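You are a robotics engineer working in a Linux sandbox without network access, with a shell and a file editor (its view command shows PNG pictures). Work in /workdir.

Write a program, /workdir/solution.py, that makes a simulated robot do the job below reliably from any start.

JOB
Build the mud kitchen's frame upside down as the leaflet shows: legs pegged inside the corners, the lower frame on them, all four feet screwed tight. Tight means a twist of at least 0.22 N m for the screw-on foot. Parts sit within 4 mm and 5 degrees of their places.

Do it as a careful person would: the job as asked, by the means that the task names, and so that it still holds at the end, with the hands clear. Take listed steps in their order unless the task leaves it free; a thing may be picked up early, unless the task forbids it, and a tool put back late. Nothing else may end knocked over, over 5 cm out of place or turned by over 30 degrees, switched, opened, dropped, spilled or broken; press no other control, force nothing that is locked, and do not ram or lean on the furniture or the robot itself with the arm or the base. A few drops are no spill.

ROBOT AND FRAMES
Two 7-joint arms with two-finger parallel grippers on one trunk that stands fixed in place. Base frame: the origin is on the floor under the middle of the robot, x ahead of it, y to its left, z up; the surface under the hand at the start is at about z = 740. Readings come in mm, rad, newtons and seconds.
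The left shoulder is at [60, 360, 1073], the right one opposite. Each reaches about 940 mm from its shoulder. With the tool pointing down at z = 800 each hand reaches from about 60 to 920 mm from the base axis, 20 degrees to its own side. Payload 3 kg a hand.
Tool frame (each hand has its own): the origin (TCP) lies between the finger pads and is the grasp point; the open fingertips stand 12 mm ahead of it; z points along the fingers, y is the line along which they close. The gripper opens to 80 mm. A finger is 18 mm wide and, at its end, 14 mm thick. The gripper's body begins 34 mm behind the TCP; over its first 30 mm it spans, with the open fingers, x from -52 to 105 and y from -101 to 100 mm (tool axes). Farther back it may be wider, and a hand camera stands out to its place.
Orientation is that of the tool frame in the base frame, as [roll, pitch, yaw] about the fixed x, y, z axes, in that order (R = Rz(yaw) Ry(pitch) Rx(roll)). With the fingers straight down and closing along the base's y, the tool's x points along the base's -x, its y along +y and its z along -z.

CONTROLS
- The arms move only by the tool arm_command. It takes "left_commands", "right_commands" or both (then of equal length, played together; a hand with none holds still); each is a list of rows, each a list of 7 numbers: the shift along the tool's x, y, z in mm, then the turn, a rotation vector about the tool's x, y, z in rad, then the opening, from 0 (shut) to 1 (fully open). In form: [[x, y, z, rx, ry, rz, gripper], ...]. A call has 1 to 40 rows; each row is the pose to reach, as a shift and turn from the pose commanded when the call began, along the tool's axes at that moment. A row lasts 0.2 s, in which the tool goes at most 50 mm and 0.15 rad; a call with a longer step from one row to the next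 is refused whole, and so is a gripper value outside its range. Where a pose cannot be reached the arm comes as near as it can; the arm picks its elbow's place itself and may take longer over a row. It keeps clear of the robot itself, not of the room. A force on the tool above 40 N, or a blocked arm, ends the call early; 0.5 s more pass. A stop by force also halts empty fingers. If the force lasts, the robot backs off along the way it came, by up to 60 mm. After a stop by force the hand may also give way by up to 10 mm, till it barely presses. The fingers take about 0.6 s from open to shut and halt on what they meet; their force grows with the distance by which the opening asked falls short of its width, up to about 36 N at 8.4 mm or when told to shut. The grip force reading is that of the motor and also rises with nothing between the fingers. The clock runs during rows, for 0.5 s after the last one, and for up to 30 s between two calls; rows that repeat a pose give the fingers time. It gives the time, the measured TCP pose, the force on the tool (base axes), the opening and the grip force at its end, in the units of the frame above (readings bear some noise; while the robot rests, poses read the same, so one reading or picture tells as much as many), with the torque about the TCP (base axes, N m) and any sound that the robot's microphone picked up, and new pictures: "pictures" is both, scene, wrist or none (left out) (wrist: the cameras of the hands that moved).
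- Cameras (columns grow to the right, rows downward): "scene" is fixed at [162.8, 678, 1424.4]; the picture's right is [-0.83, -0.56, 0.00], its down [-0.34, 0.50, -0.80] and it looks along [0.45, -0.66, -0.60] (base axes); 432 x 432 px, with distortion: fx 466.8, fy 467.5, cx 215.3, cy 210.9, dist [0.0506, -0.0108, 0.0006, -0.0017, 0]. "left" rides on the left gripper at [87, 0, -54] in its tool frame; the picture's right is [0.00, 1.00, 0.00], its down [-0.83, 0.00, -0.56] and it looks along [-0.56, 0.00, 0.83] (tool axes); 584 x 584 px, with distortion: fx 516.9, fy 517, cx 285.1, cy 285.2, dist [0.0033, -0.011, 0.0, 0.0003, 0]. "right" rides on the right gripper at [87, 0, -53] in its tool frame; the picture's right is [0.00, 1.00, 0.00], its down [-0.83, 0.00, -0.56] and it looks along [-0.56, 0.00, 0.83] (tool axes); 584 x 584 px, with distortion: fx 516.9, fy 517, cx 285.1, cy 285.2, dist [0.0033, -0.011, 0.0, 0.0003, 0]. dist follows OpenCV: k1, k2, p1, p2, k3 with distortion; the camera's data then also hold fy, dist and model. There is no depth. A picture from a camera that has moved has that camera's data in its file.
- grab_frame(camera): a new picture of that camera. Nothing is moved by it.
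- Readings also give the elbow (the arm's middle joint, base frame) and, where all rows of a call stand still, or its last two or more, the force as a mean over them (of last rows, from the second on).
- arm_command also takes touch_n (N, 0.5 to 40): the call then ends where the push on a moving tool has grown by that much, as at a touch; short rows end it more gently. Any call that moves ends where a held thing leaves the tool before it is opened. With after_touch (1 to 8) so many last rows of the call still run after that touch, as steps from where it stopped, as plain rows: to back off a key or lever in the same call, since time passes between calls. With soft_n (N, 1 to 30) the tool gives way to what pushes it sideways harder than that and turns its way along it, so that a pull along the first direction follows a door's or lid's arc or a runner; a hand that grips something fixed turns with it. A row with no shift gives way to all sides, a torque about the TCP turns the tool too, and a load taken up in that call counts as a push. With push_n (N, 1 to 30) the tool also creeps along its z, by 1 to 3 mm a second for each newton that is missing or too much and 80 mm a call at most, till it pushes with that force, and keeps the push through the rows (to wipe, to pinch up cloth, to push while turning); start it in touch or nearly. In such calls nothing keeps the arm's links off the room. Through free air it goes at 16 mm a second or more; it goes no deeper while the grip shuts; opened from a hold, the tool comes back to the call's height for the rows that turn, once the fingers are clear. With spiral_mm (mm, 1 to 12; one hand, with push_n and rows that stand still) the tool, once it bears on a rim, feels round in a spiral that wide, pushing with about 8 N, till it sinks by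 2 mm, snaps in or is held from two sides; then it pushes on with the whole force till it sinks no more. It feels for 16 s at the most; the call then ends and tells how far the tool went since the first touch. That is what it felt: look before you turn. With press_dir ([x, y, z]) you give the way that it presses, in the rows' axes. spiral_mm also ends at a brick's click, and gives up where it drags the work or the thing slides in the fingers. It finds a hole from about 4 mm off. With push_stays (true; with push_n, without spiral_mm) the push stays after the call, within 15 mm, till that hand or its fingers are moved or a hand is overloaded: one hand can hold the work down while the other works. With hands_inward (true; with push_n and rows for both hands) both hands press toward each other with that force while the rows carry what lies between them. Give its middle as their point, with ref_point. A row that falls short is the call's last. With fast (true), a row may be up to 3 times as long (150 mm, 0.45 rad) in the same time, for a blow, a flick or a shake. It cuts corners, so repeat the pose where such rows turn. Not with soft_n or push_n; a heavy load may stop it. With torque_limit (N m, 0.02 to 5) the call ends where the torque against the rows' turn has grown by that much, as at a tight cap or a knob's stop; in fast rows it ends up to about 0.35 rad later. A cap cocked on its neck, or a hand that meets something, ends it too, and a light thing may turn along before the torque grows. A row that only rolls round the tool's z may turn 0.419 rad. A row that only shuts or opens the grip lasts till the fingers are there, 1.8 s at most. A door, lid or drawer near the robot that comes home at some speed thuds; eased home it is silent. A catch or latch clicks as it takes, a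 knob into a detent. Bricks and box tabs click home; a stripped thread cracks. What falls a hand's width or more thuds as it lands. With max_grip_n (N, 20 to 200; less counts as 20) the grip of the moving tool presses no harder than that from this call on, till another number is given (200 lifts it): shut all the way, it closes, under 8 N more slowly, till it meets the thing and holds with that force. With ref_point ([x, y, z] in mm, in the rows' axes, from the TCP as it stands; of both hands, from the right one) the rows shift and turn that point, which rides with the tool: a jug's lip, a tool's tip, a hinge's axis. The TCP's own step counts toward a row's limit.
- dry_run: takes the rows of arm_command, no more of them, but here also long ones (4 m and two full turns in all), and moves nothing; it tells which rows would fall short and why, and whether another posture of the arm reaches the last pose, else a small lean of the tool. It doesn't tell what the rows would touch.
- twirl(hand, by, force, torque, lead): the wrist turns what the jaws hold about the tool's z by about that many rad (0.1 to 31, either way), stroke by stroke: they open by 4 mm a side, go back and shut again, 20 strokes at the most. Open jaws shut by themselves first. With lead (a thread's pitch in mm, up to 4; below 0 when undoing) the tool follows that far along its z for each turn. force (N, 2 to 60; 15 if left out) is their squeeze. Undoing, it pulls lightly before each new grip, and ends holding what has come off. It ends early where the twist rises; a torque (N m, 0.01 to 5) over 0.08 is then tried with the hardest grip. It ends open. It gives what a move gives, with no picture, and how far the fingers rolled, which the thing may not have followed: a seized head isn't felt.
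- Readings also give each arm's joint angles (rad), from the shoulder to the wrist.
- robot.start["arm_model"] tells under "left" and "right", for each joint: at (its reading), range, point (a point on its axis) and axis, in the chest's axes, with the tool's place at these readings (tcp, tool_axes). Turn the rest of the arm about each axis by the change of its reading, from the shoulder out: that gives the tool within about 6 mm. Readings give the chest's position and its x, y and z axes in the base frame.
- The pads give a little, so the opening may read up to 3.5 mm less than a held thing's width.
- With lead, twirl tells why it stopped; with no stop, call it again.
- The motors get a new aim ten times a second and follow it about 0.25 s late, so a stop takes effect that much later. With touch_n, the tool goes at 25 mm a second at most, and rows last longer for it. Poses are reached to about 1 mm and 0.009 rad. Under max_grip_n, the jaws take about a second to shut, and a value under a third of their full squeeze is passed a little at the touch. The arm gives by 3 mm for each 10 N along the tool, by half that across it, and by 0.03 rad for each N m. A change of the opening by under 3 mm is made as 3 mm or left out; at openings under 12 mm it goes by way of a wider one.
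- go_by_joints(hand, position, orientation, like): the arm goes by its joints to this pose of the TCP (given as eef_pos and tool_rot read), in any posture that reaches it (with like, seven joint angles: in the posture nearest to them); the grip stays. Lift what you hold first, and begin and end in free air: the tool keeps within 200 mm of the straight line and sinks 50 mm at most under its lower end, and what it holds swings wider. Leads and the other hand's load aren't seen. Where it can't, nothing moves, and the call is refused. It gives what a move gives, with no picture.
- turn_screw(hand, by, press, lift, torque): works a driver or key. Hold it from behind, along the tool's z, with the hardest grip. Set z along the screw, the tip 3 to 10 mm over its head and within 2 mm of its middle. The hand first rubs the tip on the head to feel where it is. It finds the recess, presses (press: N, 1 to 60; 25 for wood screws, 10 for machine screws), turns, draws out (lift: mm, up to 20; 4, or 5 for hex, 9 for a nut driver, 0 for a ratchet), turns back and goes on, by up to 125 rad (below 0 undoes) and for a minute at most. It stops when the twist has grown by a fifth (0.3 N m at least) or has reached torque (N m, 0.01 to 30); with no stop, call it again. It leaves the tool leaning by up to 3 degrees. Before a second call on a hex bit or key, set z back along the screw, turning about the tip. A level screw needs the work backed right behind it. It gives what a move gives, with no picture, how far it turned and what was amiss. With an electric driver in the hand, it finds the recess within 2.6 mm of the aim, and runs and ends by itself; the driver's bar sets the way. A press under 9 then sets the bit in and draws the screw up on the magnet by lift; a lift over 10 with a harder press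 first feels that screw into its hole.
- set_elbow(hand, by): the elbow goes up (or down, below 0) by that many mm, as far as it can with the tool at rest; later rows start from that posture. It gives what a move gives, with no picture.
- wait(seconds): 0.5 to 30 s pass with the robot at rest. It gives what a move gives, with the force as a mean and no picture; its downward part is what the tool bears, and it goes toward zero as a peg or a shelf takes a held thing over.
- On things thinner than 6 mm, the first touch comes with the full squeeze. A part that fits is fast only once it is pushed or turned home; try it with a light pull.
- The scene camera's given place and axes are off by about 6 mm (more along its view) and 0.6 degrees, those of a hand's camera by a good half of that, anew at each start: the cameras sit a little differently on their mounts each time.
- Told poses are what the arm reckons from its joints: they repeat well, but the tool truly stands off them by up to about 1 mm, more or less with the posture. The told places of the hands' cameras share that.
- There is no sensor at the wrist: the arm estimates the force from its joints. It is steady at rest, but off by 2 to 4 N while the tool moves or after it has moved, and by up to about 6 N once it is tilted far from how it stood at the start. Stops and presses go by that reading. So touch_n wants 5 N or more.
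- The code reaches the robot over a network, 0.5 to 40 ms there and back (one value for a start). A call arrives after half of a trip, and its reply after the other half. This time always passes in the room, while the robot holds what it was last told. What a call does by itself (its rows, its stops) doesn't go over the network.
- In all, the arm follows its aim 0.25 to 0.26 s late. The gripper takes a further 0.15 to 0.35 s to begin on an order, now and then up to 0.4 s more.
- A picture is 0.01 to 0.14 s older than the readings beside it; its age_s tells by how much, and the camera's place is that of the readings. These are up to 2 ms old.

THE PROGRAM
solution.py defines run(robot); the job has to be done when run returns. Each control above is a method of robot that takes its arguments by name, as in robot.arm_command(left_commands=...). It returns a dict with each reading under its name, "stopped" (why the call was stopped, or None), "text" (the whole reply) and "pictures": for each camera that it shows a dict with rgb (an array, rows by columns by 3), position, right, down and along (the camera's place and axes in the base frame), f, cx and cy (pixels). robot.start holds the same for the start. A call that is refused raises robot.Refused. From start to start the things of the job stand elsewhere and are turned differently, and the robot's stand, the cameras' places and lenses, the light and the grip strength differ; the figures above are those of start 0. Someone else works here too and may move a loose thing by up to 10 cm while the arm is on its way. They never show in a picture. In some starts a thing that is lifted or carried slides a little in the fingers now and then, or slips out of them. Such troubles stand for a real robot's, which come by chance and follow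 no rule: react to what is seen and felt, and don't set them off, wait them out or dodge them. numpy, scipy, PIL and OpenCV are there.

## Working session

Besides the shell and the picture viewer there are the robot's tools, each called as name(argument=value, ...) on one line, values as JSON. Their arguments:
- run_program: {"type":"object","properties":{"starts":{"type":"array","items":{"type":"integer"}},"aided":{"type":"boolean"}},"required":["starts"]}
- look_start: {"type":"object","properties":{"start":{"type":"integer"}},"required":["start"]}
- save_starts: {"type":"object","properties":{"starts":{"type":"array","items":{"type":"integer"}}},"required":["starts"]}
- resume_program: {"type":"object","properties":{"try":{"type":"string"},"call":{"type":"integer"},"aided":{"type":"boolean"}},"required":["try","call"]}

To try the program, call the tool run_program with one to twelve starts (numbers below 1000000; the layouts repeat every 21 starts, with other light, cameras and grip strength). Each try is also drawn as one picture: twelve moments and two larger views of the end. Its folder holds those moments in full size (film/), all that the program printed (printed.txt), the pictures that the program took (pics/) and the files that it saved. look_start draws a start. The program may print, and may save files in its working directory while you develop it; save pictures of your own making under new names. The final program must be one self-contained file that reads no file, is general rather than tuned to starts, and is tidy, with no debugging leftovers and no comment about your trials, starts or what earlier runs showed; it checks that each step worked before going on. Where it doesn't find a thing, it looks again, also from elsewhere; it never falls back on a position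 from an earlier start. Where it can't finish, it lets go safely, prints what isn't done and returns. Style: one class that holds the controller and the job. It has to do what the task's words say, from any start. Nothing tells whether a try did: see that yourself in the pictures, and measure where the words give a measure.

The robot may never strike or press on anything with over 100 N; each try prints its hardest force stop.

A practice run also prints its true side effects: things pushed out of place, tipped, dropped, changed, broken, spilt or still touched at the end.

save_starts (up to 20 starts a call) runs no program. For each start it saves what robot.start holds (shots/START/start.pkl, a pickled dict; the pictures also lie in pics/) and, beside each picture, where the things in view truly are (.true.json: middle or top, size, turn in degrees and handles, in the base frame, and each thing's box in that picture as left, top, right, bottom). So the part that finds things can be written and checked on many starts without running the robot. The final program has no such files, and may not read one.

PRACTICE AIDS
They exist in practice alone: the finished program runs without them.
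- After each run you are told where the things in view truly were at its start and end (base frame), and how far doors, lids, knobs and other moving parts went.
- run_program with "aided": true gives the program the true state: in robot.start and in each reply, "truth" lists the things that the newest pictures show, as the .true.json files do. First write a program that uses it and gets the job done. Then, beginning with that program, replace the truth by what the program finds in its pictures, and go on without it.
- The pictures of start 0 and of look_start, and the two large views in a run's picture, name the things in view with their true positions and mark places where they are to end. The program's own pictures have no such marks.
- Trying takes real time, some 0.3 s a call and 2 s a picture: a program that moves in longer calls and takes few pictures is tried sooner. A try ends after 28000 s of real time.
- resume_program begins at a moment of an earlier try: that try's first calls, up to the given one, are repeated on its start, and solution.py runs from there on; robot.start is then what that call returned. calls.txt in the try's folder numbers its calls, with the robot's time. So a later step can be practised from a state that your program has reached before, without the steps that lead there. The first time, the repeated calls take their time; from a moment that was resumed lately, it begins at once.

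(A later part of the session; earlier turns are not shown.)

```bash
cd /workdir; cat src/50_handle.py src/70_run.py; cat devtail.py
```

```text
    # ---------------------------------------------------------------- looking, taking and putting down

    @staticmethod
    def survey_pose(hand, x, y, yaw):
        side = 1 if hand == 'left' else -1
        return np.array([x, side * y, 1200.0]), aim(side * yaw * DEG)

    def go_home(self, hand):
        """Takes the hand aside, and its arm back to the usual posture if that has drifted."""
        p, R = self.survey_pose(hand, *SURVEY[-1])
        there = np.linalg.norm(self.tool(hand)[0] - p) < 30 or self.travel(hand, p, R)
        drift = np.abs(np.subtract(self.now[hand + '_joint angles'], HOME_JOINTS)).max()
        if there and drift > 0.6 and self.held[hand] is None:
            with contextlib.suppress(self.robot.Refused):
                self.take(self.robot.go_by_joints(hand=hand, position=self.now[hand + '_eef_pos'],
                                                  orientation=self.now[hand + '_tool_rot'], like=HOME_JOINTS))

    def go(self, hand, p, R):
        """Travels to the pose, with the other hand out of the way."""
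        self.go_home(self.other(hand))
        arrived = self.travel(hand, p, R)
        if self.held[hand]:
            self.check_grip(hand)
        if not arrived:
            raise Setback(f"the {hand} hand didn't get through")

    def survey(self):
        """Looks the whole table over with both hands, and from other places too if something isn't found."""
        self.unseen, views = UNSEEN, []
        for hand in sorted(HANDS, key=lambda hand: -abs(self.tool(hand)[0][1])) * 2:
            self.go_home(hand)
        for aside in (0, 60, -60):
            for hand in HANDS:
                self.opening[hand] = 80
                for x, y, yaw in SURVEY:
                    if self.travel(hand, *self.survey_pose(hand, x + aside, y - abs(aside), yaw + aside / 2)):
                        views.append(self.look(hand))
                self.go_home(hand)
            self.take_stock(views)
            if not self.missing():
                break
        self.unseen = NOTHING
        self.work_pose, self.sited = self.frame, len(self.open_seats('leg')) < COUNT['leg']

    def look_at(self, hand, target, distance, tilts, yaws=np.arange(24) * 15 * DEG):
        """A view with the target in its middle, from the handiest of the given tool turns."""
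        turns = np.array([aim(yaw, tilt * DEG) for tilt in tilts for yaw in yaws])
        places = target - turns @ (CAMERA_PLACE + distance * CAMERA_AXIS)
        posture = self.posture(hand, places, turns)
        cost = np.abs(posture.twist - self.posture(hand, *self.tool(hand)).twist) + np.arange(len(turns)) // len(yaws)
        self.go_home(self.other(hand))
        usable = np.flatnonzero((posture.slack > 8) & (self.room(hand, places, turns) > 12))
        for i in usable[np.argsort(cost[usable])][:4]:
            self.travel(hand, places[i], turns[i])
            p, R = self.tool(hand)
            if np.linalg.norm((target - p) @ R - CAMERA_PLACE - distance * CAMERA_AXIS) < 60:
                return self.look(hand)
        raise Setback(f"the {hand} hand didn't get a view")

    def hover(self, hand, p, R):
        """A view of a grasp, from over it."""
        self.go(hand, self.within_reach(hand, p + R @ (25, 0, -110), R), R)
        return self.look(hand)

    def recheck(self, part, view):
        """Measures a resting part anew, and makes sure that its neighbours are where they were."""
        before, confirmed = part.p, self.confirm(part, [view], self.parts)
        if part.kind == 'foot' and abs(part.R[2, 2]) > 0.9:
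            self.orient(part, [view])
        if not confirmed or np.linalg.norm(part.p - before) > 10:
            raise Setback(f"the {part.kind} isn't where it was")
        for other in self.loose():
            share, count = self.agreement(other, [view], self.parts)
            if count > 30 and share < 0.25:
                raise Setback(f"a {other.kind} isn't where it was")

    def hold(self, hand, part):
        p, R = self.tool(hand)
        part.in_hand = (part.p - p) @ R, R.T @ part.R
        self.held[hand] = part

    def tool_for(self, hand, p, R):
        """The tool's pose that puts what it holds at this pose."""
        offset, turned = self.held[hand].in_hand
        facing = R @ turned.T
        return p - facing @ offset, facing

    def carry(self, hand, poses, step, **options):
        """Takes what the hand holds through the poses. Returns why it stopped early, if it did."""
        stops = [self.tool(hand)] + [self.tool_for(hand, *pose) for pose in poses]
        pieces = [self.line(start, end, step) for start, end in zip(stops, stops[1:])]
        stopped = self.follow(hand, *(np.concatenate(x) for x in zip(*pieces)), **options)
        self.check_grip(hand)
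        return stopped

    def bring(self, hand, p, R):
        """Carries what the hand holds through free air to the pose, and returns the view from there."""
        self.go(hand, *self.tool_for(hand, p, R))
        return self.check_load(hand)

    @staticmethod
    def grip_width(part, R):
        """How wide the part is between the fingers of a tool that is turned so."""
        return GRASPS[part.kind].widths[np.abs(R[:, 1] @ part.R).argmax()]

    def gripping(self, hand):
        return self.held[hand] is not None and self.width(hand) > min(GRASPS[self.held[hand].kind].widths) / 2

    def spans(self, hand, part):
        """Whether the fingers stand as far apart as the part is wide."""
        return abs(self.width(hand) - self.grip_width(part, self.tool(hand)[1])) < 4

    def check_grip(self, hand):
        if not self.spans(hand, self.held[hand]):
            raise Setback(f"the {self.held[hand].kind} isn't between the fingers as it should be")

    def check_load(self, hand):
        """Measures how the part sits in the fingers, and returns the view."""
        self.check_grip(hand)
        part, view, axes = self.held[hand], self.look(hand), np.kron(np.eye(2), self.tool(hand)[1])
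        firm, slid = (Record(kind=part.kind, p=part.p, R=part.R) for _ in range(2))
        for tried, spread in (firm, IN_HAND[part.kind]), (slid, SLID):
            self.fit([tried], [view], [axes @ np.diag(np.square(spread)) @ axes.T], (8, 5, 3, 2),
                     [self.frame] * (part.kind == 'peg'))
        far = np.linalg.norm(slid.p - firm.p) > 3.5 or np.linalg.norm(turn_of(firm.R.T @ slid.R)) > 4 * DEG
        best = slid if slid.quality > firm.quality + 0.1 and (far or firm.quality < 0.55) else firm
        if best.quality < LEAST_QUALITY[part.kind]:
            raise Setback(f'the {part.kind} sits badly in the fingers')
        vars(part).update(vars(best))
        self.hold(hand, part)
        return view

    def pick(self, part, way):
        """Looks at the part once more, takes it in this way and lifts it a little."""
        hand, table = way.hand, GRASPS[part.kind]
        self.attempt = part, hand, way.index
        self.opening[hand] = table.opening
        self.recheck(part, self.hover(hand, *pose_in(part, way.p, way.R)))
        p, R = pose_in(part, way.p, way.R)
        self.go(hand, p - 40 * R[:, 2], R)
        self.move(hand, p - 20 * R[:, 2], R, step=20)
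        if self.move(hand, p, R, step=10, touch_n=12):
            raise Setback(f'the fingers met something on the way to the {part.kind}')
        self.set_jaws(hand, 0, max_grip_n=200)
        self.hold(hand, part)
        part.origin = Record(p=part.p, R=part.R)
        self.check_grip(hand)
        self.shift(hand, FRAME_LIFT * Z, step=15)
        self.check_load(hand)

    def hand_over(self, way):
        """Passes what one hand holds to the other, which takes it in this way."""
        giver, taker = way.first.hand, way.hand
        part = self.held[giver]
        self.bring(giver, way.air.p, way.air.R)
        p, R = pose_in(part, way.p, way.R)
        self.opening[taker] = GRASPS[part.kind].opening
        if not self.travel(taker, p - 60 * R[:, 2], R):
            raise Setback(f"the {taker} hand didn't get through")
        self.move(taker, p - 30 * R[:, 2], R, step=15)
        if not self.move(taker, p, R, step=5, touch_n=10):
            self.set_jaws(taker, 0, max_grip_n=200)
        if not self.spans(taker, part):
            self.draw_off(taker, GRASPS[part.kind].opening, 70)
            raise Setback(f"the {part.kind} doesn't pass from hand to hand")
        self.held[giver] = None
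        self.hold(taker, part)
        self.draw_off(giver, self.width(giver) + 8, 70)

    def draw_off(self, hand, opening, back):
        """Opens the fingers and draws them away along their own axis."""
        self.set_jaws(hand, opening)
        self.held[hand] = None
        self.shift(hand, -back * self.tool(hand)[1][:, 2], step=25)

    def let_go(self, hand, back=55):
        self.draw_off(hand, GRASPS[self.held[hand].kind].opening, back)

    def put_down(self, hand, spot):
        """Lowers the held part from just over the spot till it rests there, and checks that it does."""
        part = self.held[hand]
        self.move(hand, *self.tool_for(hand, spot.p - Z, spot.R), step=4, touch_n=10)
        grasp = self.tool(hand)
        self.let_go(hand)
        rest = getattr(spot, 'settled', spot)
        part.p, part.R = rest.p, rest.R
        self.recheck(part, self.hover(hand, *grasp))

    def free_hands(self):
        """Puts what the hands still hold back where it was taken, and raises them clear of the work."""
        for hand, part in self.held.items():
            if self.gripping(hand):
                if part.kind == 'peg' and self.clearance(part, [self.frame]) < 3:
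                    self.shift(hand, -(PEG_SHAFT + 5) * unit(part.R[:, 0] * (1, 1, 0)), step=8)
                self.shift(hand, 35 * Z, step=8)
            if self.gripping(hand):
                if self.travel(hand, *self.tool_for(hand, part.origin.p + 30 * Z, part.origin.R)):
                    self.put_down(hand, part.origin)
                elif self.gripping(hand):
                    self.shift(hand, (TABLE - self.tool(hand)[0][2]) * Z, step=5, touch_n=8)
                    self.let_go(hand)
            if self.held[hand]:
                self.parts.remove(part)
                self.held[hand] = None
            p, R = self.tool(hand)
            if p[2] < TABLE + 260:
                self.set_jaws(hand, min(self.width(hand) + 12, 80))
                self.shift(hand, -40 * R[:, 2], step=20)
                twist = np.clip(self.posture(hand, p, R).twist, *(self.twist_range(hand) + (0.5, -0.5)))
                self.travel(hand, *self.upright(hand, np.r_[p[:2], TABLE + 300], twist))

    def drag(self, part, press, spot):
        """Presses the shut fingers on the part, slides it to the spot, and checks that it has come along."""
        hand = press.hand
        self.attempt = part, hand, press.index
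        self.opening[hand] = 0
        self.recheck(part, self.hover(hand, *pose_in(part, press.p, press.R)))
        p, R = pose_in(part, press.p, press.R)
        self.go(hand, p - 30 * R[:, 2], R)
        self.move(hand, p - 8 * R[:, 2], R, step=12)
        self.move(hand, p + 6 * R[:, 2], R, step=3, touch_n=6)
        self.shift(hand, (spot.p - part.p) * (1, 1, 0), step=6, push_n=10)
        self.draw_off(hand, 0, 50)
        part.p = spot.p
        self.recheck(part, self.hover(hand, *pose_in(part, press.p, press.R)))

    def relocate(self, plan):
        """Takes a part or the frame to the planned spot."""
        if not plan.way:
            self.drag(plan.part, plan.press, plan.spot)
            return
        part, hand, spot = plan.part, plan.way.hand, plan.spot
        frame_way = list(zip(*self.frame_way(spot)))[1:]
        self.pick(part, plan.way.first or plan.way)
        if plan.way.first:
            self.hand_over(plan.way)
            part.origin = spot
        if part is self.frame:
            self.carry(hand, frame_way, 42)
            self.check_load(hand)
        else:
            self.bring(hand, spot.p + 30 * Z, spot.R)
        self.put_down(hand, spot)
        if part is self.frame:
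            self.work_pose = self.frame

    def build(self):
        """Works step by step. It looks the table over at first, after each setback and at the end."""
        unsure, stalls = True, 0
        for _ in range(MOST_STEPS):
            try:
                if unsure:
                    self.free_hands()
                    self.survey()
                self.attempt = None
                worked = self.next_step()
                if unsure and not worked:
                    break
                unsure, stalls = not worked, 0
            except (Setback, self.robot.Refused) as setback:
                print(f'setback: {setback}')
                self.failures.append(self.attempt)
                unsure, stalls = True, stalls + 1
                if len(self.failures) > MOST_SETBACKS or stalls > MOST_STALLS:
                    break
        self.withdraw()

    def withdraw(self):
        """Lets go of all, takes the hands away and tells what isn't done."""
        for _ in range(2):
            with contextlib.suppress(Setback, self.robot.Refused):
                self.free_hands()
                for hand in HANDS:
                    self.go_home(hand)
        left = [f"{count} of {COUNT[kind]} for '{kind}'" for kind in ORDER
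                if (count := sum(seat.kind == kind and not seat.done for seat in self.seats))]
        print('not done: ' + ', '.join(left) if left else 'done')

import pickle, time, copy, types, traceback, sys
np.set_printoptions(precision=2,suppress=True,linewidth=170)
exec(open('/workdir/pk.py').read())
LOG=open('log.txt','w',buffering=1)
def log(*a): print(*a,file=LOG)
class Spy:
    def __init__(s,robot):
        s.r=robot; s.start=robot.start; s.n=0; s.Refused=robot.Refused; s.truth={}; s.last=robot.start
    def __getattr__(s,name):
        f=getattr(s.r,name)
        def call(**k):
            r=f(**k); s.n+=1; s.last=r
            for t in r.get('truth') or []: s.truth[t['name']]=t
            if name not in('grab_frame','dry_run'):
                h=k.get('hand') or ('left' if 'left_commands' in k else 'right')
                opts={a:b for a,b in k.items() if not a.endswith('commands') and a!='hand'}
                where='<'.join([x.name for x in traceback.extract_stack()[:-1] if x.name not in('follow','move','shift','travel','<module>')][::-1][:2])
                log(f" #{s.n} {r['clock']:.0f}s {where} {h[0]} n{len(k.get(h+'_commands',[]))} p{r[h+'_eef_pos']} F{r[h+'_contact_force']} w{r[h+'_grip_width']} q{np.round(r[h+'_joint angles'],1)}",opts or '',r.get('fingers rolled',''),('STOP '+r['stopped'].replace('the force on the tool','F').replace('stopped in ','')[:110]) if r['stopped'] else '', ('SOUND '+str([(a,b) for a,b in r.items() if 'sound' in a or 'hear' in a])) if any('sound' in a or 'hear' in a for a in r) else '')
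            return r
        return call
class Dev(Builder):
    def __init__(s,robot,state=None):
        if state:
            vars(s).update(pload(state)); s.robot=Spy(robot); s.now=robot.start; s.robot.n=s.calls
        else: super().__init__(Spy(robot))
    def look(s,hand):
        v=super().look(hand)
        rec=dict(vars(v)); rec['image']=None; rec['rgb']=cv2.imencode('.jpg',v.rgb,[cv2.IMWRITE_JPEG_QUALITY,97,cv2.IMWRITE_JPEG_SAMPLING_FACTOR,0x111111])[1]; rec['truth']=s.robot.last.get('truth')
        pdump((rec,[dict(vars(p)) for p in s.parts],s.mount),f'v{s.robot.n:04d}.pkl')
        log(f' #{s.robot.n} look {hand[0]}','<'.join([x.name for x in traceback.extract_stack()[:-1]][::-1][:3]))
        return v
    def fit(s,parts,views,*a,**k):
        before=[(p.p.copy(),p.R.copy()) for p in parts]
        super().fit(parts,views,*a,**k)
        if len(views)==1 and len(parts)==1:
            p=parts[0]; log(f'    fit {p.kind} {p.p} d{p.p-before[0][0]} r{turn_of(p.R@before[0][1].T)/DEG} q{p.quality:.2f} n{p.support}')
    def state(s):
        s.calls=s.robot.n; pdump({k:v for k,v in vars(s).items() if k not in('robot','now','budget')},f's{s.robot.n:04d}.pkl'); log('STATE',s.robot.n)
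    def next_step(s):
        s.state(); s.budget-=1
        if s.budget<0: raise Enough
        try: return super().next_step()
        except Exception as e:
            log('SETBACK',s.robot.n,e,'>'.join(f.name for f in traceback.extract_tb(e.__traceback__)[2:])); s.state(); raise
    def stud_tip(s,v,e):
        t=super().stud_tip(v,e); log('    stud',t,t-e); return t
    def rehearse(s,g):
        c=super().rehearse(g); log('REHEARSE',g.p,c); return c
    def pick(s,part,way):
        log('PICK',part.kind,way.hand,part.p,'tilt %.0f'%np.degrees(np.arccos(np.clip(-(part.R@way.R)[2,2],-1,1))),'ease %.0f'%way.ease); super().pick(part,way)
    def put_down(s,hand,spot):
        log('PUT',spot.p); super().put_down(hand,spot)
    def inspect(s,hand,seat):
        o=super().inspect(hand,seat); log('INSPECT',seat.kind,seat.p,o@s.frame.R@seat.R); return o
    def twist(s,hand):
        t=super().twist(hand); log('   T %.2f'%t); return t
    def snug(s,hand):
        t=super().snug(hand); log('TWIST %.2f'%t); return t
    def rub_down(s,hand,seat,height,reach):
        r=super().rub_down(hand,seat,height,reach); log('RUB %.1f %.1f'%(height,s.tool(hand)[0][2])); return r
    def survey(s):
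        try: super().survey()
        except Exception as e:
            log('SETBACK',s.robot.n,e,'>'.join(f.name for f in traceback.extract_tb(e.__traceback__)[1:])); raise
        for p in s.loose(): log('   LOOSE',p.kind,p.p,'up',p.R[2],'q%.2f'%p.quality)
    def relocate(s,plan):
        w=plan.way; log('PLAN',plan.part.kind,plan.part.p,'DRAG' if not w else 'PASS' if w.first else 'TIP' if plan.spot.R[2,2]<.99 else 'PARK',plan.spot.p); super().relocate(plan)
    def next_righting(s,kind):
        if s.budget>100 or not ALLKINDS: return super().next_righting(kind)
        plan=first_of(Builder.next_righting(s,k) for k in ORDER)
        if not plan: raise Enough
        return plan
ALLKINDS=False
class Enough(Exception): pass
def run(robot):
    c=robot.start['clock']; state=STATES[min(STATES,key=lambda k:abs(k[0]-c)/5+np.linalg.norm(np.subtract(k[2],robot.start[k[1]+'_eef_pos'])))] if c>5 else None
    j=Dev(robot,state); t0=time.time(); j.budget=STEPS if state else 999
    try: j.build()
    except Enough: pass
    except Exception as e:
        print('FAIL',repr(e)[:200],'call',j.robot.n,'>'.join(f.name for f in traceback.extract_tb(e.__traceback__)[1:])); log(traceback.format_exc())
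    j.state()
    print('seated',sum(s.part is not None for s in j.seats),'clock %.0f real %.0f'%(j.now['clock'],time.time()-t0))
```

```bash
cd /workdir; cat src/40_plan.py
```

```text
    # ---------------------------------------------------------------- choosing grasps and places

    def loose(self, kind=None):
        seated = [seat.part for seat in self.seats]
        return [part for part in self.parts if part.kind not in ('frame', 'leaflet') and part not in seated
                and kind in (None, part.kind)]

    def astray(self, part):
        """Whether the part lies otherwise than right way up on the bare table."""
        return part.R[2, 2] < (0.98 if part.kind == 'peg' else 0.999) or self.height(part) > 3

    def open_seats(self, kind):
        return [seat for seat in self.seats if seat.kind == kind and seat.part is None]

    def ease(self, hand, places, turns, opening, fixed, backs=(0, 45, 100)):
        """How comfortably the arm holds each pose and backs away from it: up to 30, below zero if it can't."""
        ease = np.full(len(places), 30.0)
        for back in backs[:2]:
            ease = np.minimum(ease, self.posture(hand, places - back * turns[:, :, 2], turns).slack)
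        for back in backs:
            left = np.flatnonzero(ease > 0)
            if len(left):
                blocks = self.arm_blocks(hand, places[left] - back * turns[left, :, 2], turns[left], opening)
                room = np.minimum(gaps(blocks, fixed, 20), self.headroom(blocks[:, 4:]) - 5)
                ease[left] = np.minimum(ease[left], 2 * room - 3)
        return ease

    def off_table(self, places, turns):
        """How far the tool must rise from each pose for its fingers to clear the table."""
        return (2.5 - self.headroom(blocks_at(hand_blocks(40)[:2], places, turns))).clip(0)

    def grasps(self, part, fixed, fitting, hands=HANDS):
        """The ways to take the part among the fixed blocks, best first. Each has the tool's pose in its frame."""
        table, ways = GRASPS[part.kind], []
        index = np.flatnonzero(table.fits & (not self.astray(part)) if fitting else (part.R @ table.R)[:, 2, 2] < -0.6)
        if not len(index):
            return ways
        places, turns = pose_in(part, table.p[index], table.R[index])
        rise, tilts = self.off_table(places, turns), np.arccos(-turns[:, 2, 2].clip(-1, 1))
        places[:, 2] += rise
        for hand in hands:
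            ease = np.where(rise < 9, self.ease(hand, places, turns, table.opening, fixed), -1)
            twist = self.posture(hand, places, turns).twist
            merit = ease - table.cost[index] - np.abs(twist) - 12 * tilts * (not fitting)
            for i in np.flatnonzero(ease > 0):
                failed = self.failures.count((part, hand, index[i]))
                ways.append(Record(hand=hand, p=(places[i] - part.p) @ part.R, R=table.R[index[i]], index=index[i],
                                   ease=ease[i], twist=twist[i], merit=merit[i] - 12 * failed, first=None))
        return sorted(ways, key=lambda way: -way.merit)

    def seat_ease(self, hand, seat, frame, grasps):
        """How comfortably the hand brings a part to its seat in a frame that stands so, for each of the grasps."""
        table = GRASPS[seat.kind]
        alike = (seat.R @ seat.alike)[:, None]
        places, turns = pose_in(frame, seat.p + (alike @ table.p[grasps, :, None])[..., 0], alike @ table.R[grasps])
        places, turns = places.reshape(-1, 3), turns.reshape(-1, 3, 3)
        fixed = self.obstacles(parts=self.of_kind('leaflet'))
        ease = self.ease(hand, places, turns, table.opening, fixed, (0, 70))
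        if seat.kind == 'peg':
            places = places - (PEG_SHAFT + 16) * frame.R @ seat.R[:, 0]
            ease = np.minimum(ease, self.ease(hand, places, turns, table.opening, fixed, (0, 70)) + 10)
        return ease.reshape(len(alike), -1).max(0)

    def frame_way(self, goal):
        """Frame poses along its way to the goal, lifted over the flat parts."""
        lift = FRAME_LIFT * Z
        places, turns = self.line((self.frame.p + lift, self.frame.R), (goal.p + lift, goal.R), 20.0)
        return np.vstack([self.frame.p + lift, places]), np.concatenate([self.frame.R[None], turns])

    def frame_sweep(self, goal):
        """The blocks that the frame fills on its way to the goal and there."""
        outer = blocks_of([SHAPES['frame'].bounds])
        there = blocks_at(outer, goal.p, goal.R)
        return there if goal is self.frame else np.concatenate([there, blocks_at(outer, *self.frame_way(goal))[:, 0]])

    def in_the_way(self, goal):
        """The loose parts that keep the frame from going to the goal."""
        if goal is self.frame:
            return []
        sweep = self.frame_sweep(goal)
        return [part for part in self.loose() if gaps(self.obstacles(parts=[part])[None], sweep[:1])[0] < 12
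                or part.kind == 'leg' and gaps(self.obstacles(parts=[part])[None], sweep)[0] < 18]

    def later_obstacles(self, part, frame):
        """What will stand about when the part's turn comes, with the frame standing so."""
        kinds = ORDER[ORDER.index(part.kind) + 1:] + ('leaflet',)
        others = [other for other in self.loose() + self.of_kind('leaflet') if other.kind in kinds]
        blocks = BUILT[:1] if part.kind == 'leg' else BUILT
        return np.concatenate([self.obstacles([part], others), blocks_at(blocks, frame.p, frame.R)])

    def pairings(self, kind, frame, later=False):
        """Shares out the loose parts of a kind among its open seats, as things stand now or will stand later.

        Each pair names the hands that reach the seat, and the best way to take the part for it, if there is one.
        """
        parts, seats = self.loose(kind), self.open_seats(kind)
        fitting = np.flatnonzero(GRASPS[kind].fits)
        serves = {(seat, hand): self.seat_ease(hand, seat, frame, fitting) for seat in seats for hand in HANDS}
        costs, pairs = np.zeros((len(parts), len(seats))), {}
        for i, part in enumerate(parts):
            ways = self.grasps(part, self.later_obstacles(part, frame) if later else self.obstacles([part]), True)
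            for j, seat in enumerate(seats):
                merits = {way: way.merit + serves[seat, way.hand][way.index] for way in ways
                          if min(way.ease, serves[seat, way.hand][way.index]) > 4 * later}
                way = max(merits, key=merits.get, default=None)
                distance = np.linalg.norm(pose_in(frame, seat.p, seat.R)[0] - part.p)
                costs[i, j] = (distance / 100) ** 2 - merits.get(way, -200)
                pairs[i, j] = Record(part=part, seat=seat, way=way,
                                     hands=[hand for hand in HANDS if serves[seat, hand][0] > 8])
        return [pairs[at] for at in zip(*linear_sum_assignment(costs))]

    def outlook(self):
        """The pairings of all loose parts, each as it will be when its turn comes."""
        return [pair for kind in ORDER for pair in self.pairings(kind, self.work_pose, later=True)]

    def work_poses(self):
        """The frame poses in which a hand reaches every seat, those with least to be moved first."""
        frame = self.frame
        yaw = heading(frame.R[:, 0])
        turns = [turn(Z * (yaw + wrap(to * DEG - yaw, np.pi))) for to in range(70, 111, 10)]
        goals = [frame] + [Record(kind='frame', p=np.array([x, y, TABLE]), R=R)
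                           for x in range(520, 721, 20) for y in range(-160, 161, 20) for R in turns]
        rigid = self.obstacles(self.loose())
        stuck, costs = {part for part in self.loose() if not self.grasps(part, rigid, False)}, {}
        for goal in goals:
            footprint = pose_in(goal, SHAPES['frame'].bounds.corners, goal.R)[0]
            inside = depth_in([self.table_top], footprint).min()
            if (goal is frame or inside > -35) and stuck.isdisjoint(blocking := self.in_the_way(goal)):
                costs[goal] = ((goal is not frame) * (1 + np.linalg.norm(goal.p[:2] - (600, 0)) / 100 + (inside < 10))
                               + len(blocking) + 0.4 * len(self.of_kind('leg', blocking)))
        for goal in sorted(costs, key=costs.get):
            if (all(any(self.seat_ease(hand, seat, goal, [0])[0] > 15 for hand in HANDS) for seat in self.seats)
                    and (goal is frame or self.frame_grasp(goal, self.loose()))):
                yield goal

    def choose_work_pose(self):
        """Settles where to build, by thinking some clearly different poses through."""
        costs = {}
        for goal in self.work_poses():
            if all(other is self.frame or np.abs(goal.p - other.p).max() > 25 or goal.R[0] @ other.R[0] < 0.98
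                   for other in costs):
                costs[goal] = self.rehearse(goal)
                if len(costs) >= 4 and min(costs.values()) < 20 or len(costs) >= 25:
                    break
        if not costs:
            raise Setback('there is no room to build')
        self.work_pose, self.sited = min(costs, key=costs.get), True

    def rehearse(self, goal):
        """How many moves it takes to get ready for building at the goal; 20 and more if that can't be done."""
        poses = {part: (part.p, part.R) for part in self.parts}
        self.work_pose, moves = goal, 0
        while moves < 15 and (plan := self.next_clearing()):
            plan.part.p, plan.part.R = plan.spot.p, plan.spot.R
            moves += 2 if plan.part is self.frame else 1
            if plan.part is self.frame:
                self.work_pose = self.frame
        moves += sum(5 if self.grasps(pair.part, self.later_obstacles(pair.part, goal), False) else 20
                     for pair in self.outlook() if not pair.way)
        moves += 100 * (self.work_pose is not self.frame)
        for part, pose in poses.items():
            part.p, part.R = pose
        return moves

    def next_clearing(self):
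        """What to move next so that the frame stands at its work pose and all parts can be taken; None if nothing."""
        blocking, pairs = self.in_the_way(self.work_pose), self.outlook()
        awkward = sorted((pair for pair in pairs if pair.part in blocking or not pair.way),
                         key=lambda pair: pair.part not in blocking)
        plan = (first_of(self.parking(pair.part, pair.hands) for pair in awkward)
                or first_of(self.making_room(pair.part, pairs) for pair in awkward)
                or first_of(self.parking(part, hands=None) for part in blocking))
        if plan or blocking or self.work_pose is self.frame:
            return plan
        way = self.frame_grasp(self.work_pose)
        return way and Record(part=self.frame, way=way, spot=self.work_pose)

    def frame_grasp(self, goal, without=()):
        """A way to hold the frame's crossbar with which it can be carried to the goal, or None."""
        fixed = self.obstacles([self.frame, *without])
        places, turns = self.frame_way(goal)
        if gaps(blocks_at(BUILT[:1], places, turns), fixed).min() > 5:
            for way in self.grasps(self.frame, fixed, False):
                if self.ease(way.hand, places + turns @ way.p, turns @ way.R, 50, fixed, (-FRAME_LIFT, 0)).min() > 0:
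                    return way
        return None

    def free_places(self, part, reserved):
        """Poses, right way up, clear of all else, of the frame's way and of the reserved blocks; nearest first."""
        model = SHAPES[part.kind]
        spots = self.grid((360, 840), (-720, 720), TABLE - model.corners[:, 2].min(), 30).reshape(-1, 3)
        turns = turn(Z * np.arange(-180, 180, 30)[:, None] * DEG) @ turn(Z * heading(part.R[:, 0]))
        places, turns = np.repeat(spots, len(turns), 0), np.tile(turns, (len(spots), 1, 1))
        kept = depth_in([self.table_top], places[:, None] + model.bounds.corners @ turns.transpose(0, 2, 1)).min(1) > 20
        places, turns = places[kept], turns[kept]
        blocks = blocks_at(blocks_of([model.bounds]), places, turns)
        sweep = self.frame_sweep(self.work_pose)
        fixed = np.concatenate([self.obstacles([part, self.frame]), sweep if part.kind == 'leg' else sweep[:1],
                                self.frame_sweep(self.frame), reserved])
        room = gaps(blocks, fixed, 50)
        swing = np.linalg.norm(turn_of(turns @ part.R.T), axis=1)
        cost = np.linalg.norm(places - part.p, axis=1) + 40 * swing - 4 * room
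        for pair in self.outlook() if part.kind == 'leg' else ():
            if pair.part.kind != 'leg' and not pair.way:
                cost += 6 * (220 - np.linalg.norm(places - pair.part.p, axis=1)).clip(0)
        order = np.argsort(cost)
        order = order[room[order] > 16]
        return places[order], turns[order]

    def parking(self, part, hands, reserved=NOTHING):
        """A way to hold the part and a place to put it, from which one of the hands can fit it later; or None."""
        ways = self.grasps(part, self.obstacles([part]), False)
        return self.setting_down(part, [way for way in ways if way.R[2, 2] < -0.6], hands, reserved)

    def retrieval(self, part, hands):
        """The plainest move that brings an awkward part nearer to being fitted by one of the hands; or None."""
        ways = self.grasps(part, self.obstacles([part]), False)
        if plan := self.parking(part, hands) or self.tipping(part, ways):
            return plan
        passes = self.handovers(part, ways)
        light = [other for other in self.loose() if other.kind != 'leg' or self.astray(other)]
        return (self.setting_down(part, passes, hands, NOTHING)
                or self.astray(part) and (self.parking(part, None) or self.setting_down(part, passes, None, NOTHING))
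                or self.making_room(part, self.outlook()) or self.dragging(part, []) or self.dragging(part, light))

    def tipping(self, part, ways):
        """For a foot that stands on its rim, a way to lean it so far that it settles right way up; or None."""
        if part.kind != 'foot' or abs(part.R[2, 2]) > 0.5:
            return None
        axis, middle = unit(np.cross(part.R[:, 2], Z)), pose_in(part, FOOT_HEIGHT / 2 * Z, UPRIGHT)[0]
        for lean, way in itertools.product((75, 60, 45), ways):
            R = turn(axis * lean * DEG) @ part.R
            spot = Record(kind='foot', p=middle - FOOT_HEIGHT / 2 * R[:, 2], R=R)
            spot.p[2] -= self.height(spot)
            spot.settled = Record(p=np.r_[spot.p[:2], TABLE], R=turn(axis * 90 * DEG) @ part.R)
            p, R = pose_in(spot, way.p[None], way.R[None])
            if self.ease(way.hand, p, R, GRASPS['foot'].opening, self.obstacles([part]))[0] > 0:
                return Record(part=part, way=way, spot=spot)
        return None

    def dragging(self, part, pushed):
        """A fingertip's press on a low part, and a spot where it can be taken to slide it to; or None.

        On its way it may shove the pushed parts along.
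        """
        def handy(spot):
            return sum(way.ease > 8 for way in self.grasps(spot, firm, False)) >= 2

        fixed, firm, body = self.obstacles([part]), self.obstacles([part] + pushed), LOOKS[part.kind][0][0].corners
        corners, sizes = pose_in(part, body, UPRIGHT)[0], np.ptp(body, axis=0)
        if corners[:, 2].max() > TABLE + 40 or handy(part):
            return None
        reach = part.R[:, sizes.argmax()] * (1, 1, 0) * max(sizes.max() / 2 - 20, 0)
        points = np.r_[corners.mean(0)[:2], corners[:, 2].max()] + np.outer((0, 0.5, -0.5, 1, -1), reach)
        turns = np.tile(PRESS_TURNS, (len(points), 1, 1))
        places = np.repeat(points, len(PRESS_TURNS), 0) - 12 * turns[:, :, 2] + 9 * np.abs(turns[:, 2, :1]) * Z
        presses = {hand: np.flatnonzero(self.ease(hand, places, turns, 0, fixed) > 0) for hand in HANDS}
        for length, direction in itertools.product(range(40, 280, 30), turn(Z * np.arange(18)[:, None] * 20 * DEG) @ X):
            shifts = np.outer(range(0, length + 1, 10), direction)
            spot = Record(kind=part.kind, p=part.p + shifts[-1], R=part.R)
            room = gaps(blocks_at(SHAPES[part.kind].blocks, part.p + shifts, np.array([part.R] * len(shifts))), firm)
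            inside = depth_in([self.table_top], corners.mean(0) + shifts[-1])
            if room.min() > min(room[0], 5) - 1 and inside > 70 and handy(spot):
                for hand, index in presses.items():
                    eases = [self.ease(hand, places[index] + by, turns[index], 0, fixed) for by in shifts[1::3]]
                    ease = np.min(eases, 0)
                    for i in index[ease > max(0, min(ease.max(initial=0) / 2, 15))]:
                        if (part, hand, -i) not in self.failures:
                            press = Record(hand=hand, p=(places[i] - part.p) @ part.R, R=part.R.T @ turns[i], index=-i)
                            return Record(part=part, way=None, press=press, spot=spot)
        return None

    def handovers(self, part, ways):
        """Ways for the other hand to take the part by its top from a hand that holds it up in one of these ways."""
        table, found = GRASPS[part.kind], []
        tops = np.flatnonzero(table.R[:, 2, 2] < -0.9)

        def swept(p, R, opening):
            blocks = [blocks_at(hand_blocks(opening), p - back * R[..., 2], R) for back in (0, 30, 60)]
            return np.concatenate(blocks, -3)

        for first in ways:
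            if sum(way.first.hand == first.hand for way in found) < 3:
                opening = round(self.grip_width(part, part.R @ first.R)) + 8
                apart = gaps(swept(table.p[tops], table.R[tops], table.opening), swept(first.p, first.R, opening), 15)
                if apart.max() > 4:
                    choices = tops[np.argsort(table.cost[tops] - apart)[:np.sum(apart > max(4, apart.max() - 4))]]
                    found += itertools.islice(self.meetings(part, first, choices[:24]), 1)
        return found

    def meetings(self, part, first, choices):
        """Poses in the air at which the other hand can take the part, with one of the chosen grasps; best first."""
        table, giver, taker = GRASPS[part.kind], first.hand, self.other(first.hand)
        slack = self.posture(giver, MEETING_PLACE, MEETING_TURNS).slack
        giving, slack = MEETING_TURNS[slack > 30], slack[slack > 30]
        turns = giving @ first.R.T
        places = MEETING_PLACE - turns @ first.p
        taking = turns[:, None] @ table.R[choices]
        grips = places[:, None] + table.p[choices] @ turns.transpose(0, 2, 1)
        posture = self.posture(taker, grips, taking)
        merit = (np.minimum(posture.slack, slack[:, None]).clip(max=120) - 2 * table.cost[choices]
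                 - 100 * np.maximum(taking[..., 2, 2], giving[:, None, 2, 2]) - 1000 * (posture.slack < 30))
        fixed = self.obstacles([part])
        for i, j in np.c_[np.unravel_index(np.argsort(-merit, None)[:20], merit.shape)]:
            moving = [self.arm_blocks(giver, MEETING_PLACE[None], giving[i, None], table.opening),
                      self.arm_blocks(taker, grips[i, j, None], taking[i, j, None], table.opening),
                      blocks_at(SHAPES[part.kind].blocks, places[i, None], turns[i, None])]
            if (posture.slack[i, j] > 30 and gaps(np.concatenate(moving, 1), fixed)[0] > 30
                    and gaps(moving[0][:, -5:], moving[1][0, -5:])[0] > 30):
                yield Record(hand=taker, p=table.p[choices[j]], R=table.R[choices[j]], twist=posture.twist[i, j],
                             merit=first.merit + merit[i, j] / 10, first=first, air=Record(p=places[i], R=turns[i]))

    def setting_down(self, part, ways, hands, reserved):
        """The best of the ways together with a spot on which it sets the part down right way up; or None."""
        if not ways:
            return None
        fixed, opening = self.obstacles([part]), GRASPS[part.kind].opening
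        places, turns = self.free_places(part, reserved)
        later, suits, plans = self.later_obstacles(part, self.work_pose), {}, {}
        for hand in HANDS:
            for way in [way for way in ways if way.hand == hand][:20]:
                tool_places, tool_turns = places + turns @ way.p, turns @ way.R
                posture = self.posture(hand, tool_places, tool_turns)
                near = np.flatnonzero((posture.slack > 20) & (np.abs(posture.twist - way.twist) < 2.5))
                near = near[self.off_table(tool_places[near], tool_turns[near]) < 3][:600] if len(near) else near
                for i in near[self.ease(hand, tool_places[near], tool_turns[near], opening, fixed) > 15][:150]:
                    spot = Record(kind=part.kind, p=places[i], R=turns[i])
                    if i not in suits:
                        suits[i] = hands is None or any(way.ease > 15 for way in self.grasps(spot, later, True, hands))
                    if suits[i]:
                        plans[hand] = Record(part=part, way=way, spot=spot)
                        break
                if hand in plans:
                    break
        return min(plans.values(), key=lambda plan: np.linalg.norm(plan.spot.p - part.p) - 10 * plan.way.merit,
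                   default=None)

    def making_room(self, part, pairs):
        """How to put aside one of the fewest loose parts that keep the hands from this one; or None."""
        others = [other for other in self.loose() if other is not part]
        choices = []
        for way in self.grasps(part, self.obstacles(self.loose()), False)[:60]:
            p, R = pose_in(part, way.p, way.R)
            places = p - np.outer((0, 45, 100), R[:, 2])
            blocks = self.arm_blocks(way.hand, places, np.array([R] * 3), GRASPS[part.kind].opening)
            choices.append(([other for other in others if gaps(blocks, self.obstacles(parts=[other])).min() < 4],
                            np.concatenate(blocks)))
        hindering, room = min(choices, key=lambda choice: len(choice[0]), default=([], NOTHING))
        return first_of(self.parking(pair.part, pair.hands, room) for pair in pairs if pair.part in hindering)
```

```bash
cd /workdir; cp -r src bak/src_040; grep -n "catches" runs/040_start59/log.txt | tail -32 | cut -c1-200; echo; grep -n "fit_leg" runs/040_start63/log.txt | head -40 | cut -c1-260; cat tmp/c1.py; cat tmp/st.py
```

```text
890: #584 892s roll<catches r n13 p[778.0, -153.2, 966.9] F[-1.2, 1.2, -7.3] w32.3 q[ 0.8  0.9 -0.9  1.2  0.7  1.3  1.5]    
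891: #585 894s catches<<genexpr> r n4 p[777.8, -152.5, 974.2] F[-3.1, 3.0, -13.3] w32.3 q[ 0.8  0.9 -0.9  1.2  0.7  1.3  1.5]    
893: #587 898s carry<catches r n1 p[774.4, -149.7, 980.9] F[-0.4, -1.7, -11.5] w32.3 q[ 0.3  0.7 -0.1  1.2  0.1  1.2 -3.2]    
895: #589 899s carry<catches r n1 p[773.8, -149.7, 972.6] F[1.0, -0.7, -8.3] w32.6 q[ 0.3  0.8 -0.   1.2  0.   1.2 -3.5]    
896: #590 901s carry<catches r n6 p[774.6, -150.2, 968.1] F[1.3, -1.4, -10.6] w32.5 q[ 0.3  0.8 -0.   1.2  0.   1.2 -3.5] {'touch_n': 5}  STOP row 6 (right hand): F changed by as much as was asked; th
897: #591 902s catches<<genexpr> r n1 p[773.9, -149.9, 968.3] F[1.2, -1.9, -9.7] w32.5 q[ 0.3  0.8 -0.   1.2  0.   1.2 -3.5]    
898: #592 905s roll<catches r n13 p[773.4, -149.1, 967.0] F[0.1, -0.8, -8.8] w32.3 q[ 0.8  0.9 -0.8  1.2  0.7  1.3  1.5]    
899: #593 906s catches<<genexpr> r n4 p[773.2, -148.0, 973.7] F[-3.9, 1.8, -13.4] w32.3 q[ 0.8  0.9 -0.8  1.2  0.6  1.3  1.5]    
901: #595 910s carry<catches r n1 p[777.3, -148.9, 979.9] F[-3.0, 2.5, -14.5] w32.3 q[ 0.3  0.8 -0.   1.2  0.   1.3 -3.2]    
903: #597 912s carry<catches r n1 p[778.5, -150.2, 972.8] F[0.0, -0.7, -10.1] w32.5 q[ 0.3  0.8  0.   1.1  0.   1.3 -3.5]    
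904: #598 913s carry<catches r n6 p[779.2, -149.8, 969.0] F[-0.2, -0.8, -9.1] w32.5 q[ 0.3  0.8  0.   1.2 -0.   1.2 -3.5] {'touch_n': 5}  STOP row 5 (right hand): F changed by as much as was asked; th
905: #599 914s catches<<genexpr> r n1 p[778.8, -149.5, 968.8] F[0.1, -0.9, -9.3] w32.5 q[ 0.3  0.8  0.   1.2 -0.   1.2 -3.5]    
906: #600 917s roll<catches r n13 p[777.9, -148.8, 967.5] F[-1.4, 0.8, -10.6] w32.3 q[ 0.8  0.9 -0.8  1.2  0.6  1.3  1.5]    
907: #601 919s catches<<genexpr> r n4 p[777.8, -147.1, 974.3] F[-3.7, 3.2, -14.2] w32.3 q[ 0.8  0.9 -0.8  1.1  0.6  1.3  1.5]    
909: #603 922s carry<catches r n1 p[773.4, -153.2, 980.5] F[-3.5, 2.0, -14.3] w32.3 q[ 0.3  0.7 -0.   1.2  0.   1.2 -3.2]    
911: #605 924s carry<catches r n1 p[774.2, -154.1, 973.3] F[0.5, -0.4, -10.4] w32.5 q[ 0.3  0.8 -0.   1.2  0.   1.2 -3.5]    
912: #606 926s carry<catches r n6 p[774.5, -153.9, 968.8] F[0.4, -1.0, -10.1] w32.5 q[ 0.3  0.8 -0.   1.2  0.   1.2 -3.5] {'touch_n': 5}  STOP row 5 (right hand): F changed by as much as was asked; th
913: #607 926s catches<<genexpr> r n1 p[773.9, -154.2, 967.9] F[1.2, -1.8, -8.9] w32.5 q[ 0.3  0.8 -0.   1.2  0.   1.2 -3.5]    
914: #608 930s roll<catches r n13 p[773.9, -153.0, 966.9] F[0.1, -1.7, -9.7] w32.3 q[ 0.8  0.9 -0.8  1.2  0.7  1.3  1.5]    
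915: #609 931s catches<<genexpr> r n4 p[773.2, -152.0, 973.9] F[-3.9, 2.9, -14.9] w32.3 q[ 0.8  0.9 -0.8  1.2  0.7  1.3  1.5]    
917: #611 935s carry<catches r n1 p[775.5, -155.9, 980.9] F[-2.4, 1.3, -14.1] w32.3 q[ 0.3  0.7 -0.   1.2  0.   1.2 -3.2]    
919: #613 936s carry<catches r n1 p[776.1, -157.0, 973.3] F[-1.5, -0.8, -10.6] w32.5 q[ 0.3  0.8  0.   1.2  0.   1.2 -3.5]    
920: #614 938s carry<catches r n6 p[776.7, -157.1, 969.2] F[-0.5, -0.5, -10.0] w32.5 q[ 0.3  0.8  0.   1.2  0.   1.2 -3.5] {'touch_n': 5}  STOP row 5 (right hand): F changed by as much as was asked; t
921: #615 938s catches<<genexpr> r n1 p[776.1, -157.2, 968.7] F[-0.2, -0.7, -9.9] w32.5 q[ 0.3  0.8  0.   1.2 -0.   1.2 -3.5]    
922: #616 942s roll<catches r n13 p[776.0, -155.7, 967.2] F[-0.9, 0.4, -11.4] w32.3 q[ 0.8  0.9 -0.8  1.2  0.7  1.3  1.5]    
923: #617 943s catches<<genexpr> r n4 p[775.3, -155.0, 974.4] F[-3.3, 3.0, -13.5] w32.3 q[ 0.8  0.9 -0.8  1.2  0.7  1.3  1.5]    
925: #619 947s carry<catches r n1 p[775.1, -147.7, 981.6] F[-2.5, 1.0, -12.4] w32.5 q[ 0.3  0.8 -0.   1.2  0.   1.3 -3.2]    
927: #621 948s carry<catches r n1 p[775.9, -148.9, 972.6] F[0.5, -1.3, -9.3] w32.6 q[ 0.3  0.8  0.   1.2 -0.   1.2 -3.5]    
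928: #622 950s carry<catches r n6 p[776.7, -147.9, 969.0] F[-0.2, -1.6, -10.0] w32.5 q[ 0.3  0.8  0.   1.2  0.   1.2 -3.5] {'touch_n': 5}  STOP row 5 (right hand): F changed by as much as was asked; t
929: #623 951s catches<<genexpr> r n1 p[776.8, -147.7, 968.4] F[-0.5, -1.5, -9.3] w32.5 q[ 0.3  0.8  0.   1.2 -0.   1.2 -3.5]    
930: #624 954s roll<catches r n13 p[776.2, -146.9, 967.3] F[-1.0, 0.8, -10.6] w32.3 q[ 0.8  0.9 -0.8  1.2  0.7  1.3  1.5]    
931: #625 956s catches<<genexpr> r n4 p[775.1, -145.8, 975.0] F[-3.7, 3.5, -14.1] w32.3 q[ 0.8  0.9 -0.8  1.2  0.7  1.3  1.5]    

147: #91 look r check_load<bring<fit_leg
151: #92 150s carry<fit_leg r n1 p[695.6, -236.4, 977.9] F[-0.2, -0.5, -0.6] w29.9 q[ 0.   0.3  0.2  1.9 -0.5  0.8  0.6]    
152: #93 155s carry<fit_leg r n23 p[724.6, -266.4, 957.2] F[-1.1, -0.9, -1.2] w29.9 q[-0.1  0.5  0.3  1.7 -0.2  1.   0.3] {'touch_n': 12}   
153: #94 158s carry<fit_leg r n9 p[727.4, -268.6, 918.6] F[0.7, -1.1, 3.9] w29.9 q[-0.1  0.6  0.3  1.7 -0.2  0.9  0.3] {'touch_n': 8}   
177: #109 look l check_load<bring<fit_leg
181: #110 179s carry<fit_leg l n1 p[697.8, 59.8, 977.1] F[-0.3, -0.3, -0.6] w29.6 q[ 0.1  0.5  0.3  1.8 -0.   0.6 -1.1]    
182: #111 184s carry<fit_leg l n23 p[727.4, 30.5, 955.2] F[-2.1, 1.4, -1.8] w29.6 q[ 0.3  0.7  0.2  1.3 -0.2  1.1 -1. ] {'touch_n': 12}   
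183: #112 187s carry<fit_leg l n9 p[730.3, 28.9, 917.9] F[0.4, 1.8, 2.5] w29.6 q[ 0.3  0.8  0.2  1.3 -0.2  1.1 -1. ] {'touch_n': 8}   
206: #126 look l check_load<bring<fit_leg
210: #127 204s carry<fit_leg l n1 p[520.1, 62.8, 974.5] F[-0.2, 0.8, 0.9] w29.6 q[ 0.3  0.   0.3  2.4  0.1  0.4 -1.1]    
211: #128 208s carry<fit_leg l n23 p[536.9, 49.8, 969.9] F[0.9, 1.8, -1.8] w29.6 q[ 0.3  0.1  0.2  2.2 -0.   0.7 -1. ] {'touch_n': 12}  STOP row 18 (left hand): F changed by as much as was asked; the commanded pose now lies on the row's line, as far a 
212: #129 210s carry<fit_leg l n13 p[540.1, 44.7, 960.1] F[1.1, -1.2, -0.6] w29.6 q[ 0.3  0.2  0.2  2.2 -0.1  0.7 -1. ] {'touch_n': 8}  STOP row 5 (left hand): F changed by as much as was asked; the commanded pose now lies on the row's line, as far al 
213: #130 211s carry<fit_leg l n10 p[541.1, 44.2, 959.5] F[-0.4, 2.0, -1.9] w29.6 q[ 0.3  0.2  0.2  2.2 -0.   0.7 -1. ] {'touch_n': 8}  STOP row 3 (left hand): F changed by as much as was asked; the commanded pose now lies on the row's line, as far al 
214: #131 212s carry<fit_leg l n10 p[541.7, 44.0, 952.9] F[1.4, -1.8, -6.8] w29.6 q[ 0.3  0.2  0.2  2.1 -0.1  0.7 -1. ] {'touch_n': 8}  STOP row 3 (left hand): F changed by as much as was asked; the commanded pose now lies on the row's line, as far al 
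215: #132 214s fit_leg<fit_next l n5 p[541.3, 44.1, 997.2] F[-1.5, -0.5, -9.0] w29.9 q[ 0.3  0.1  0.2  2.1 -0.   0.9 -1. ]    
217: #134 look l check_load<bring<fit_leg
222:SETBACK 134 the frame isn't where it was fit_next>fit_leg>see_frame
458: #289 look l check_load<bring<fit_leg
463: #290 464s carry<fit_leg l n1 p[510.6, 82.7, 978.1] F[0.0, 0.1, -0.3] w29.6 q[ 1.  -0.  -0.5  2.5  0.2  0.4 -1.2]    
464: #291 466s carry<fit_leg l n24 p[509.3, 82.7, 974.7] F[-1.7, 1.1, 2.8] w29.6 q[ 1.  -0.  -0.5  2.5  0.1  0.4 -1.1] {'touch_n': 12}  STOP row 5 (left hand): F changed by as much as was asked; the commanded pose now lies on the row's line, as far al 
465: #292 467s carry<fit_leg l n15 p[510.3, 81.8, 975.0] F[0.4, 1.1, 1.2] w29.6 q[ 1.  -0.  -0.5  2.5  0.1  0.4 -1.1] {'touch_n': 8}  STOP row 2 (left hand): F changed by as much as was asked; the commanded pose now lies on the row's line, as far al 
466: #293 468s fit_leg<fit_next l n2 p[510.1, 81.9, 988.7] F[-1.2, 0.5, -1.5] w29.6 q[ 1.  -0.1 -0.5  2.5  0.1  0.5 -1.1]    
468: #295 look l check_load<bring<fit_leg
472: #296 470s carry<fit_leg l n1 p[569.2, 80.4, 978.6] F[1.0, 0.1, 0.1] w29.6 q[ 0.9  0.3 -0.5  2.   0.5  1.1 -1.4]    
473: #297 473s carry<fit_leg l n23 p[576.9, 86.0, 972.6] F[-1.1, 3.8, 0.7] w29.9 q[ 0.9  0.3 -0.5  2.   0.4  1.1 -1.4] {'touch_n': 12}  STOP row 10 (left hand): F changed by as much as was asked; the commanded pose now lies on the row's line, as far a 
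474: #298 474s carry<fit_leg l n16 p[576.0, 85.7, 973.2] F[0.6, 1.7, 3.2] w29.9 q[ 0.9  0.3 -0.5  2.   0.4  1.1 -1.4] {'touch_n': 8}  STOP row 3 (left hand): F changed by as much as was asked; the commanded pose now lies on the row's line, as far al 
475: #299 475s fit_leg<fit_next l n2 p[576.4, 85.6, 989.6] F[0.1, 1.0, -2.0] w29.9 q[ 0.9  0.3 -0.5  2.   0.4  1.1 -1.4]    
477: #301 look l check_load<bring<fit_leg
482: #302 477s carry<fit_leg l n1 p[506.4, 21.0, 980.4] F[-1.2, 0.9, 3.2] w29.9 q[ 1.2  0.1 -0.5  2.2 -0.3  0.8 -0.7]    
483: #303 478s carry<fit_leg l n24 p[506.6, 20.9, 980.0] F[1.3, 0.6, 0.0] w29.9 q[ 1.2  0.2 -0.5  2.2 -0.3  0.8 -0.7] {'touch_n': 12}  STOP row 3 (left hand): F changed by as much as was asked; the commanded pose now lies on the row's line, as far al 
484: #304 480s carry<fit_leg l n16 p[507.5, 21.9, 980.0] F[-1.0, 1.9, 1.2] w29.6 q[ 1.2  0.1 -0.5  2.2 -0.3  0.8 -0.7] {'touch_n': 8}  STOP row 2 (left hand): F changed by as much as was asked; the commanded pose now lies on the row's line, as far al 
485: #305 480s fit_leg<fit_next l n2 p[506.9, 22.1, 990.4] F[0.0, 1.2, -1.4] w29.6 q[ 1.2  0.1 -0.5  2.2 -0.3  0.8 -0.7]    
486:SETBACK 305 the leg doesn't go into its socket fit_next>fit_leg
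558: #355 look l check_load<bring<fit_leg
562: #356 557s carry<fit_leg l n1 p[509.4, 83.3, 977.7] F[0.3, 0.9, 0.4] w29.9 q[ 0.6 -0.  -0.1  2.5  0.1  0.4  0.4]    
563: #357 560s carry<fit_leg l n23 p[502.9, 88.9, 971.0] F[0.4, -0.3, -0.2] w29.9 q[ 0.6 -0.  -0.1  2.5  0.2  0.4  0.4] {'touch_n': 12}  STOP row 10 (left hand): F changed by as much as was asked; the commanded pose now lies on the row's line, as far a 
564: #358 561s carry<fit_leg l n16 p[503.4, 87.8, 971.1] F[-0.7, -1.6, 2.2] w29.9 q[ 0.6 -0.  -0.1  2.5  0.2  0.4  0.4] {'touch_n': 8}  STOP row 2 (left hand): F changed by as much as was asked; the commanded pose now lies on the row's line, as far al 
565: #359 562s fit_leg<fit_next l n2 p[503.6, 88.2, 988.6] F[0.1, 2.5, -4.3] w29.9 q[ 0.6 -0.1 -0.1  2.5  0.1  0.5  0.4]    
567: #361 look l check_load<bring<fit_leg
571: #362 564s carry<fit_leg l n1 p[569.3, 79.8, 980.0] F[0.4, 0.6, 3.1] w29.9 q[ 0.6  0.2 -0.1  2.   0.3  1.   0.2]    
import re,glob,numpy as np
pat=re.compile(r' #(\d+) (\d+)s (\S+) (.) n(\d+) p\[(.*?)\] F\[(.*?)\]')
for d in sorted(glob.glob('/workdir/runs/028*')+glob.glob('/workdir/runs/030*')+glob.glob('/workdir/runs/040*')):
    R=[]
    for l in open(d+'/log.txt'):
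        if m:=pat.match(l): R.append((int(m[1]),m[3],eval(m[6]),eval(m[7]),'STOP' in l))
    k=0
    for i,r in enumerate(R):
        if r[1]=='roll<catches':
            a,b,c,e,f,g=R[i-3],R[i-2],R[i-1],R[i],R[i+1],R[i+2]
            caught=g[1].startswith('catches')
            k=0 if caught else k+1
            if k>2: continue
            print(d[-11:],r[0],'z0 %.1f'%a[2][2],'dz touch %.1f%s press %.1f roll %.1f pull %.1f'%(b[2][2]-a[2][2],'*' if b[4] else ' ',c[2][2]-a[2][2],e[2][2]-a[2][2],f[2][2]-a[2][2]),'| F0 %5.1f  %5.1f %5.1f %5.1f %5.1f'%(a[3][2],b[3][2]-a[3][2],c[3][2]-a[3][2],e[3][2]-a[3][2],f[3][2]-a[3][2]),'CAUGHT' if caught else 'no')
exec(open('/workdir/dev.py').read()); exec(load_src())
def state(run,n):
    j=offline(0); vars(j).update(pload(glob.glob(f'/workdir/runs/0{run}')[0]+f'/s{int(n):04d}.pkl')); j.unseen=NOTHING
    return j
```

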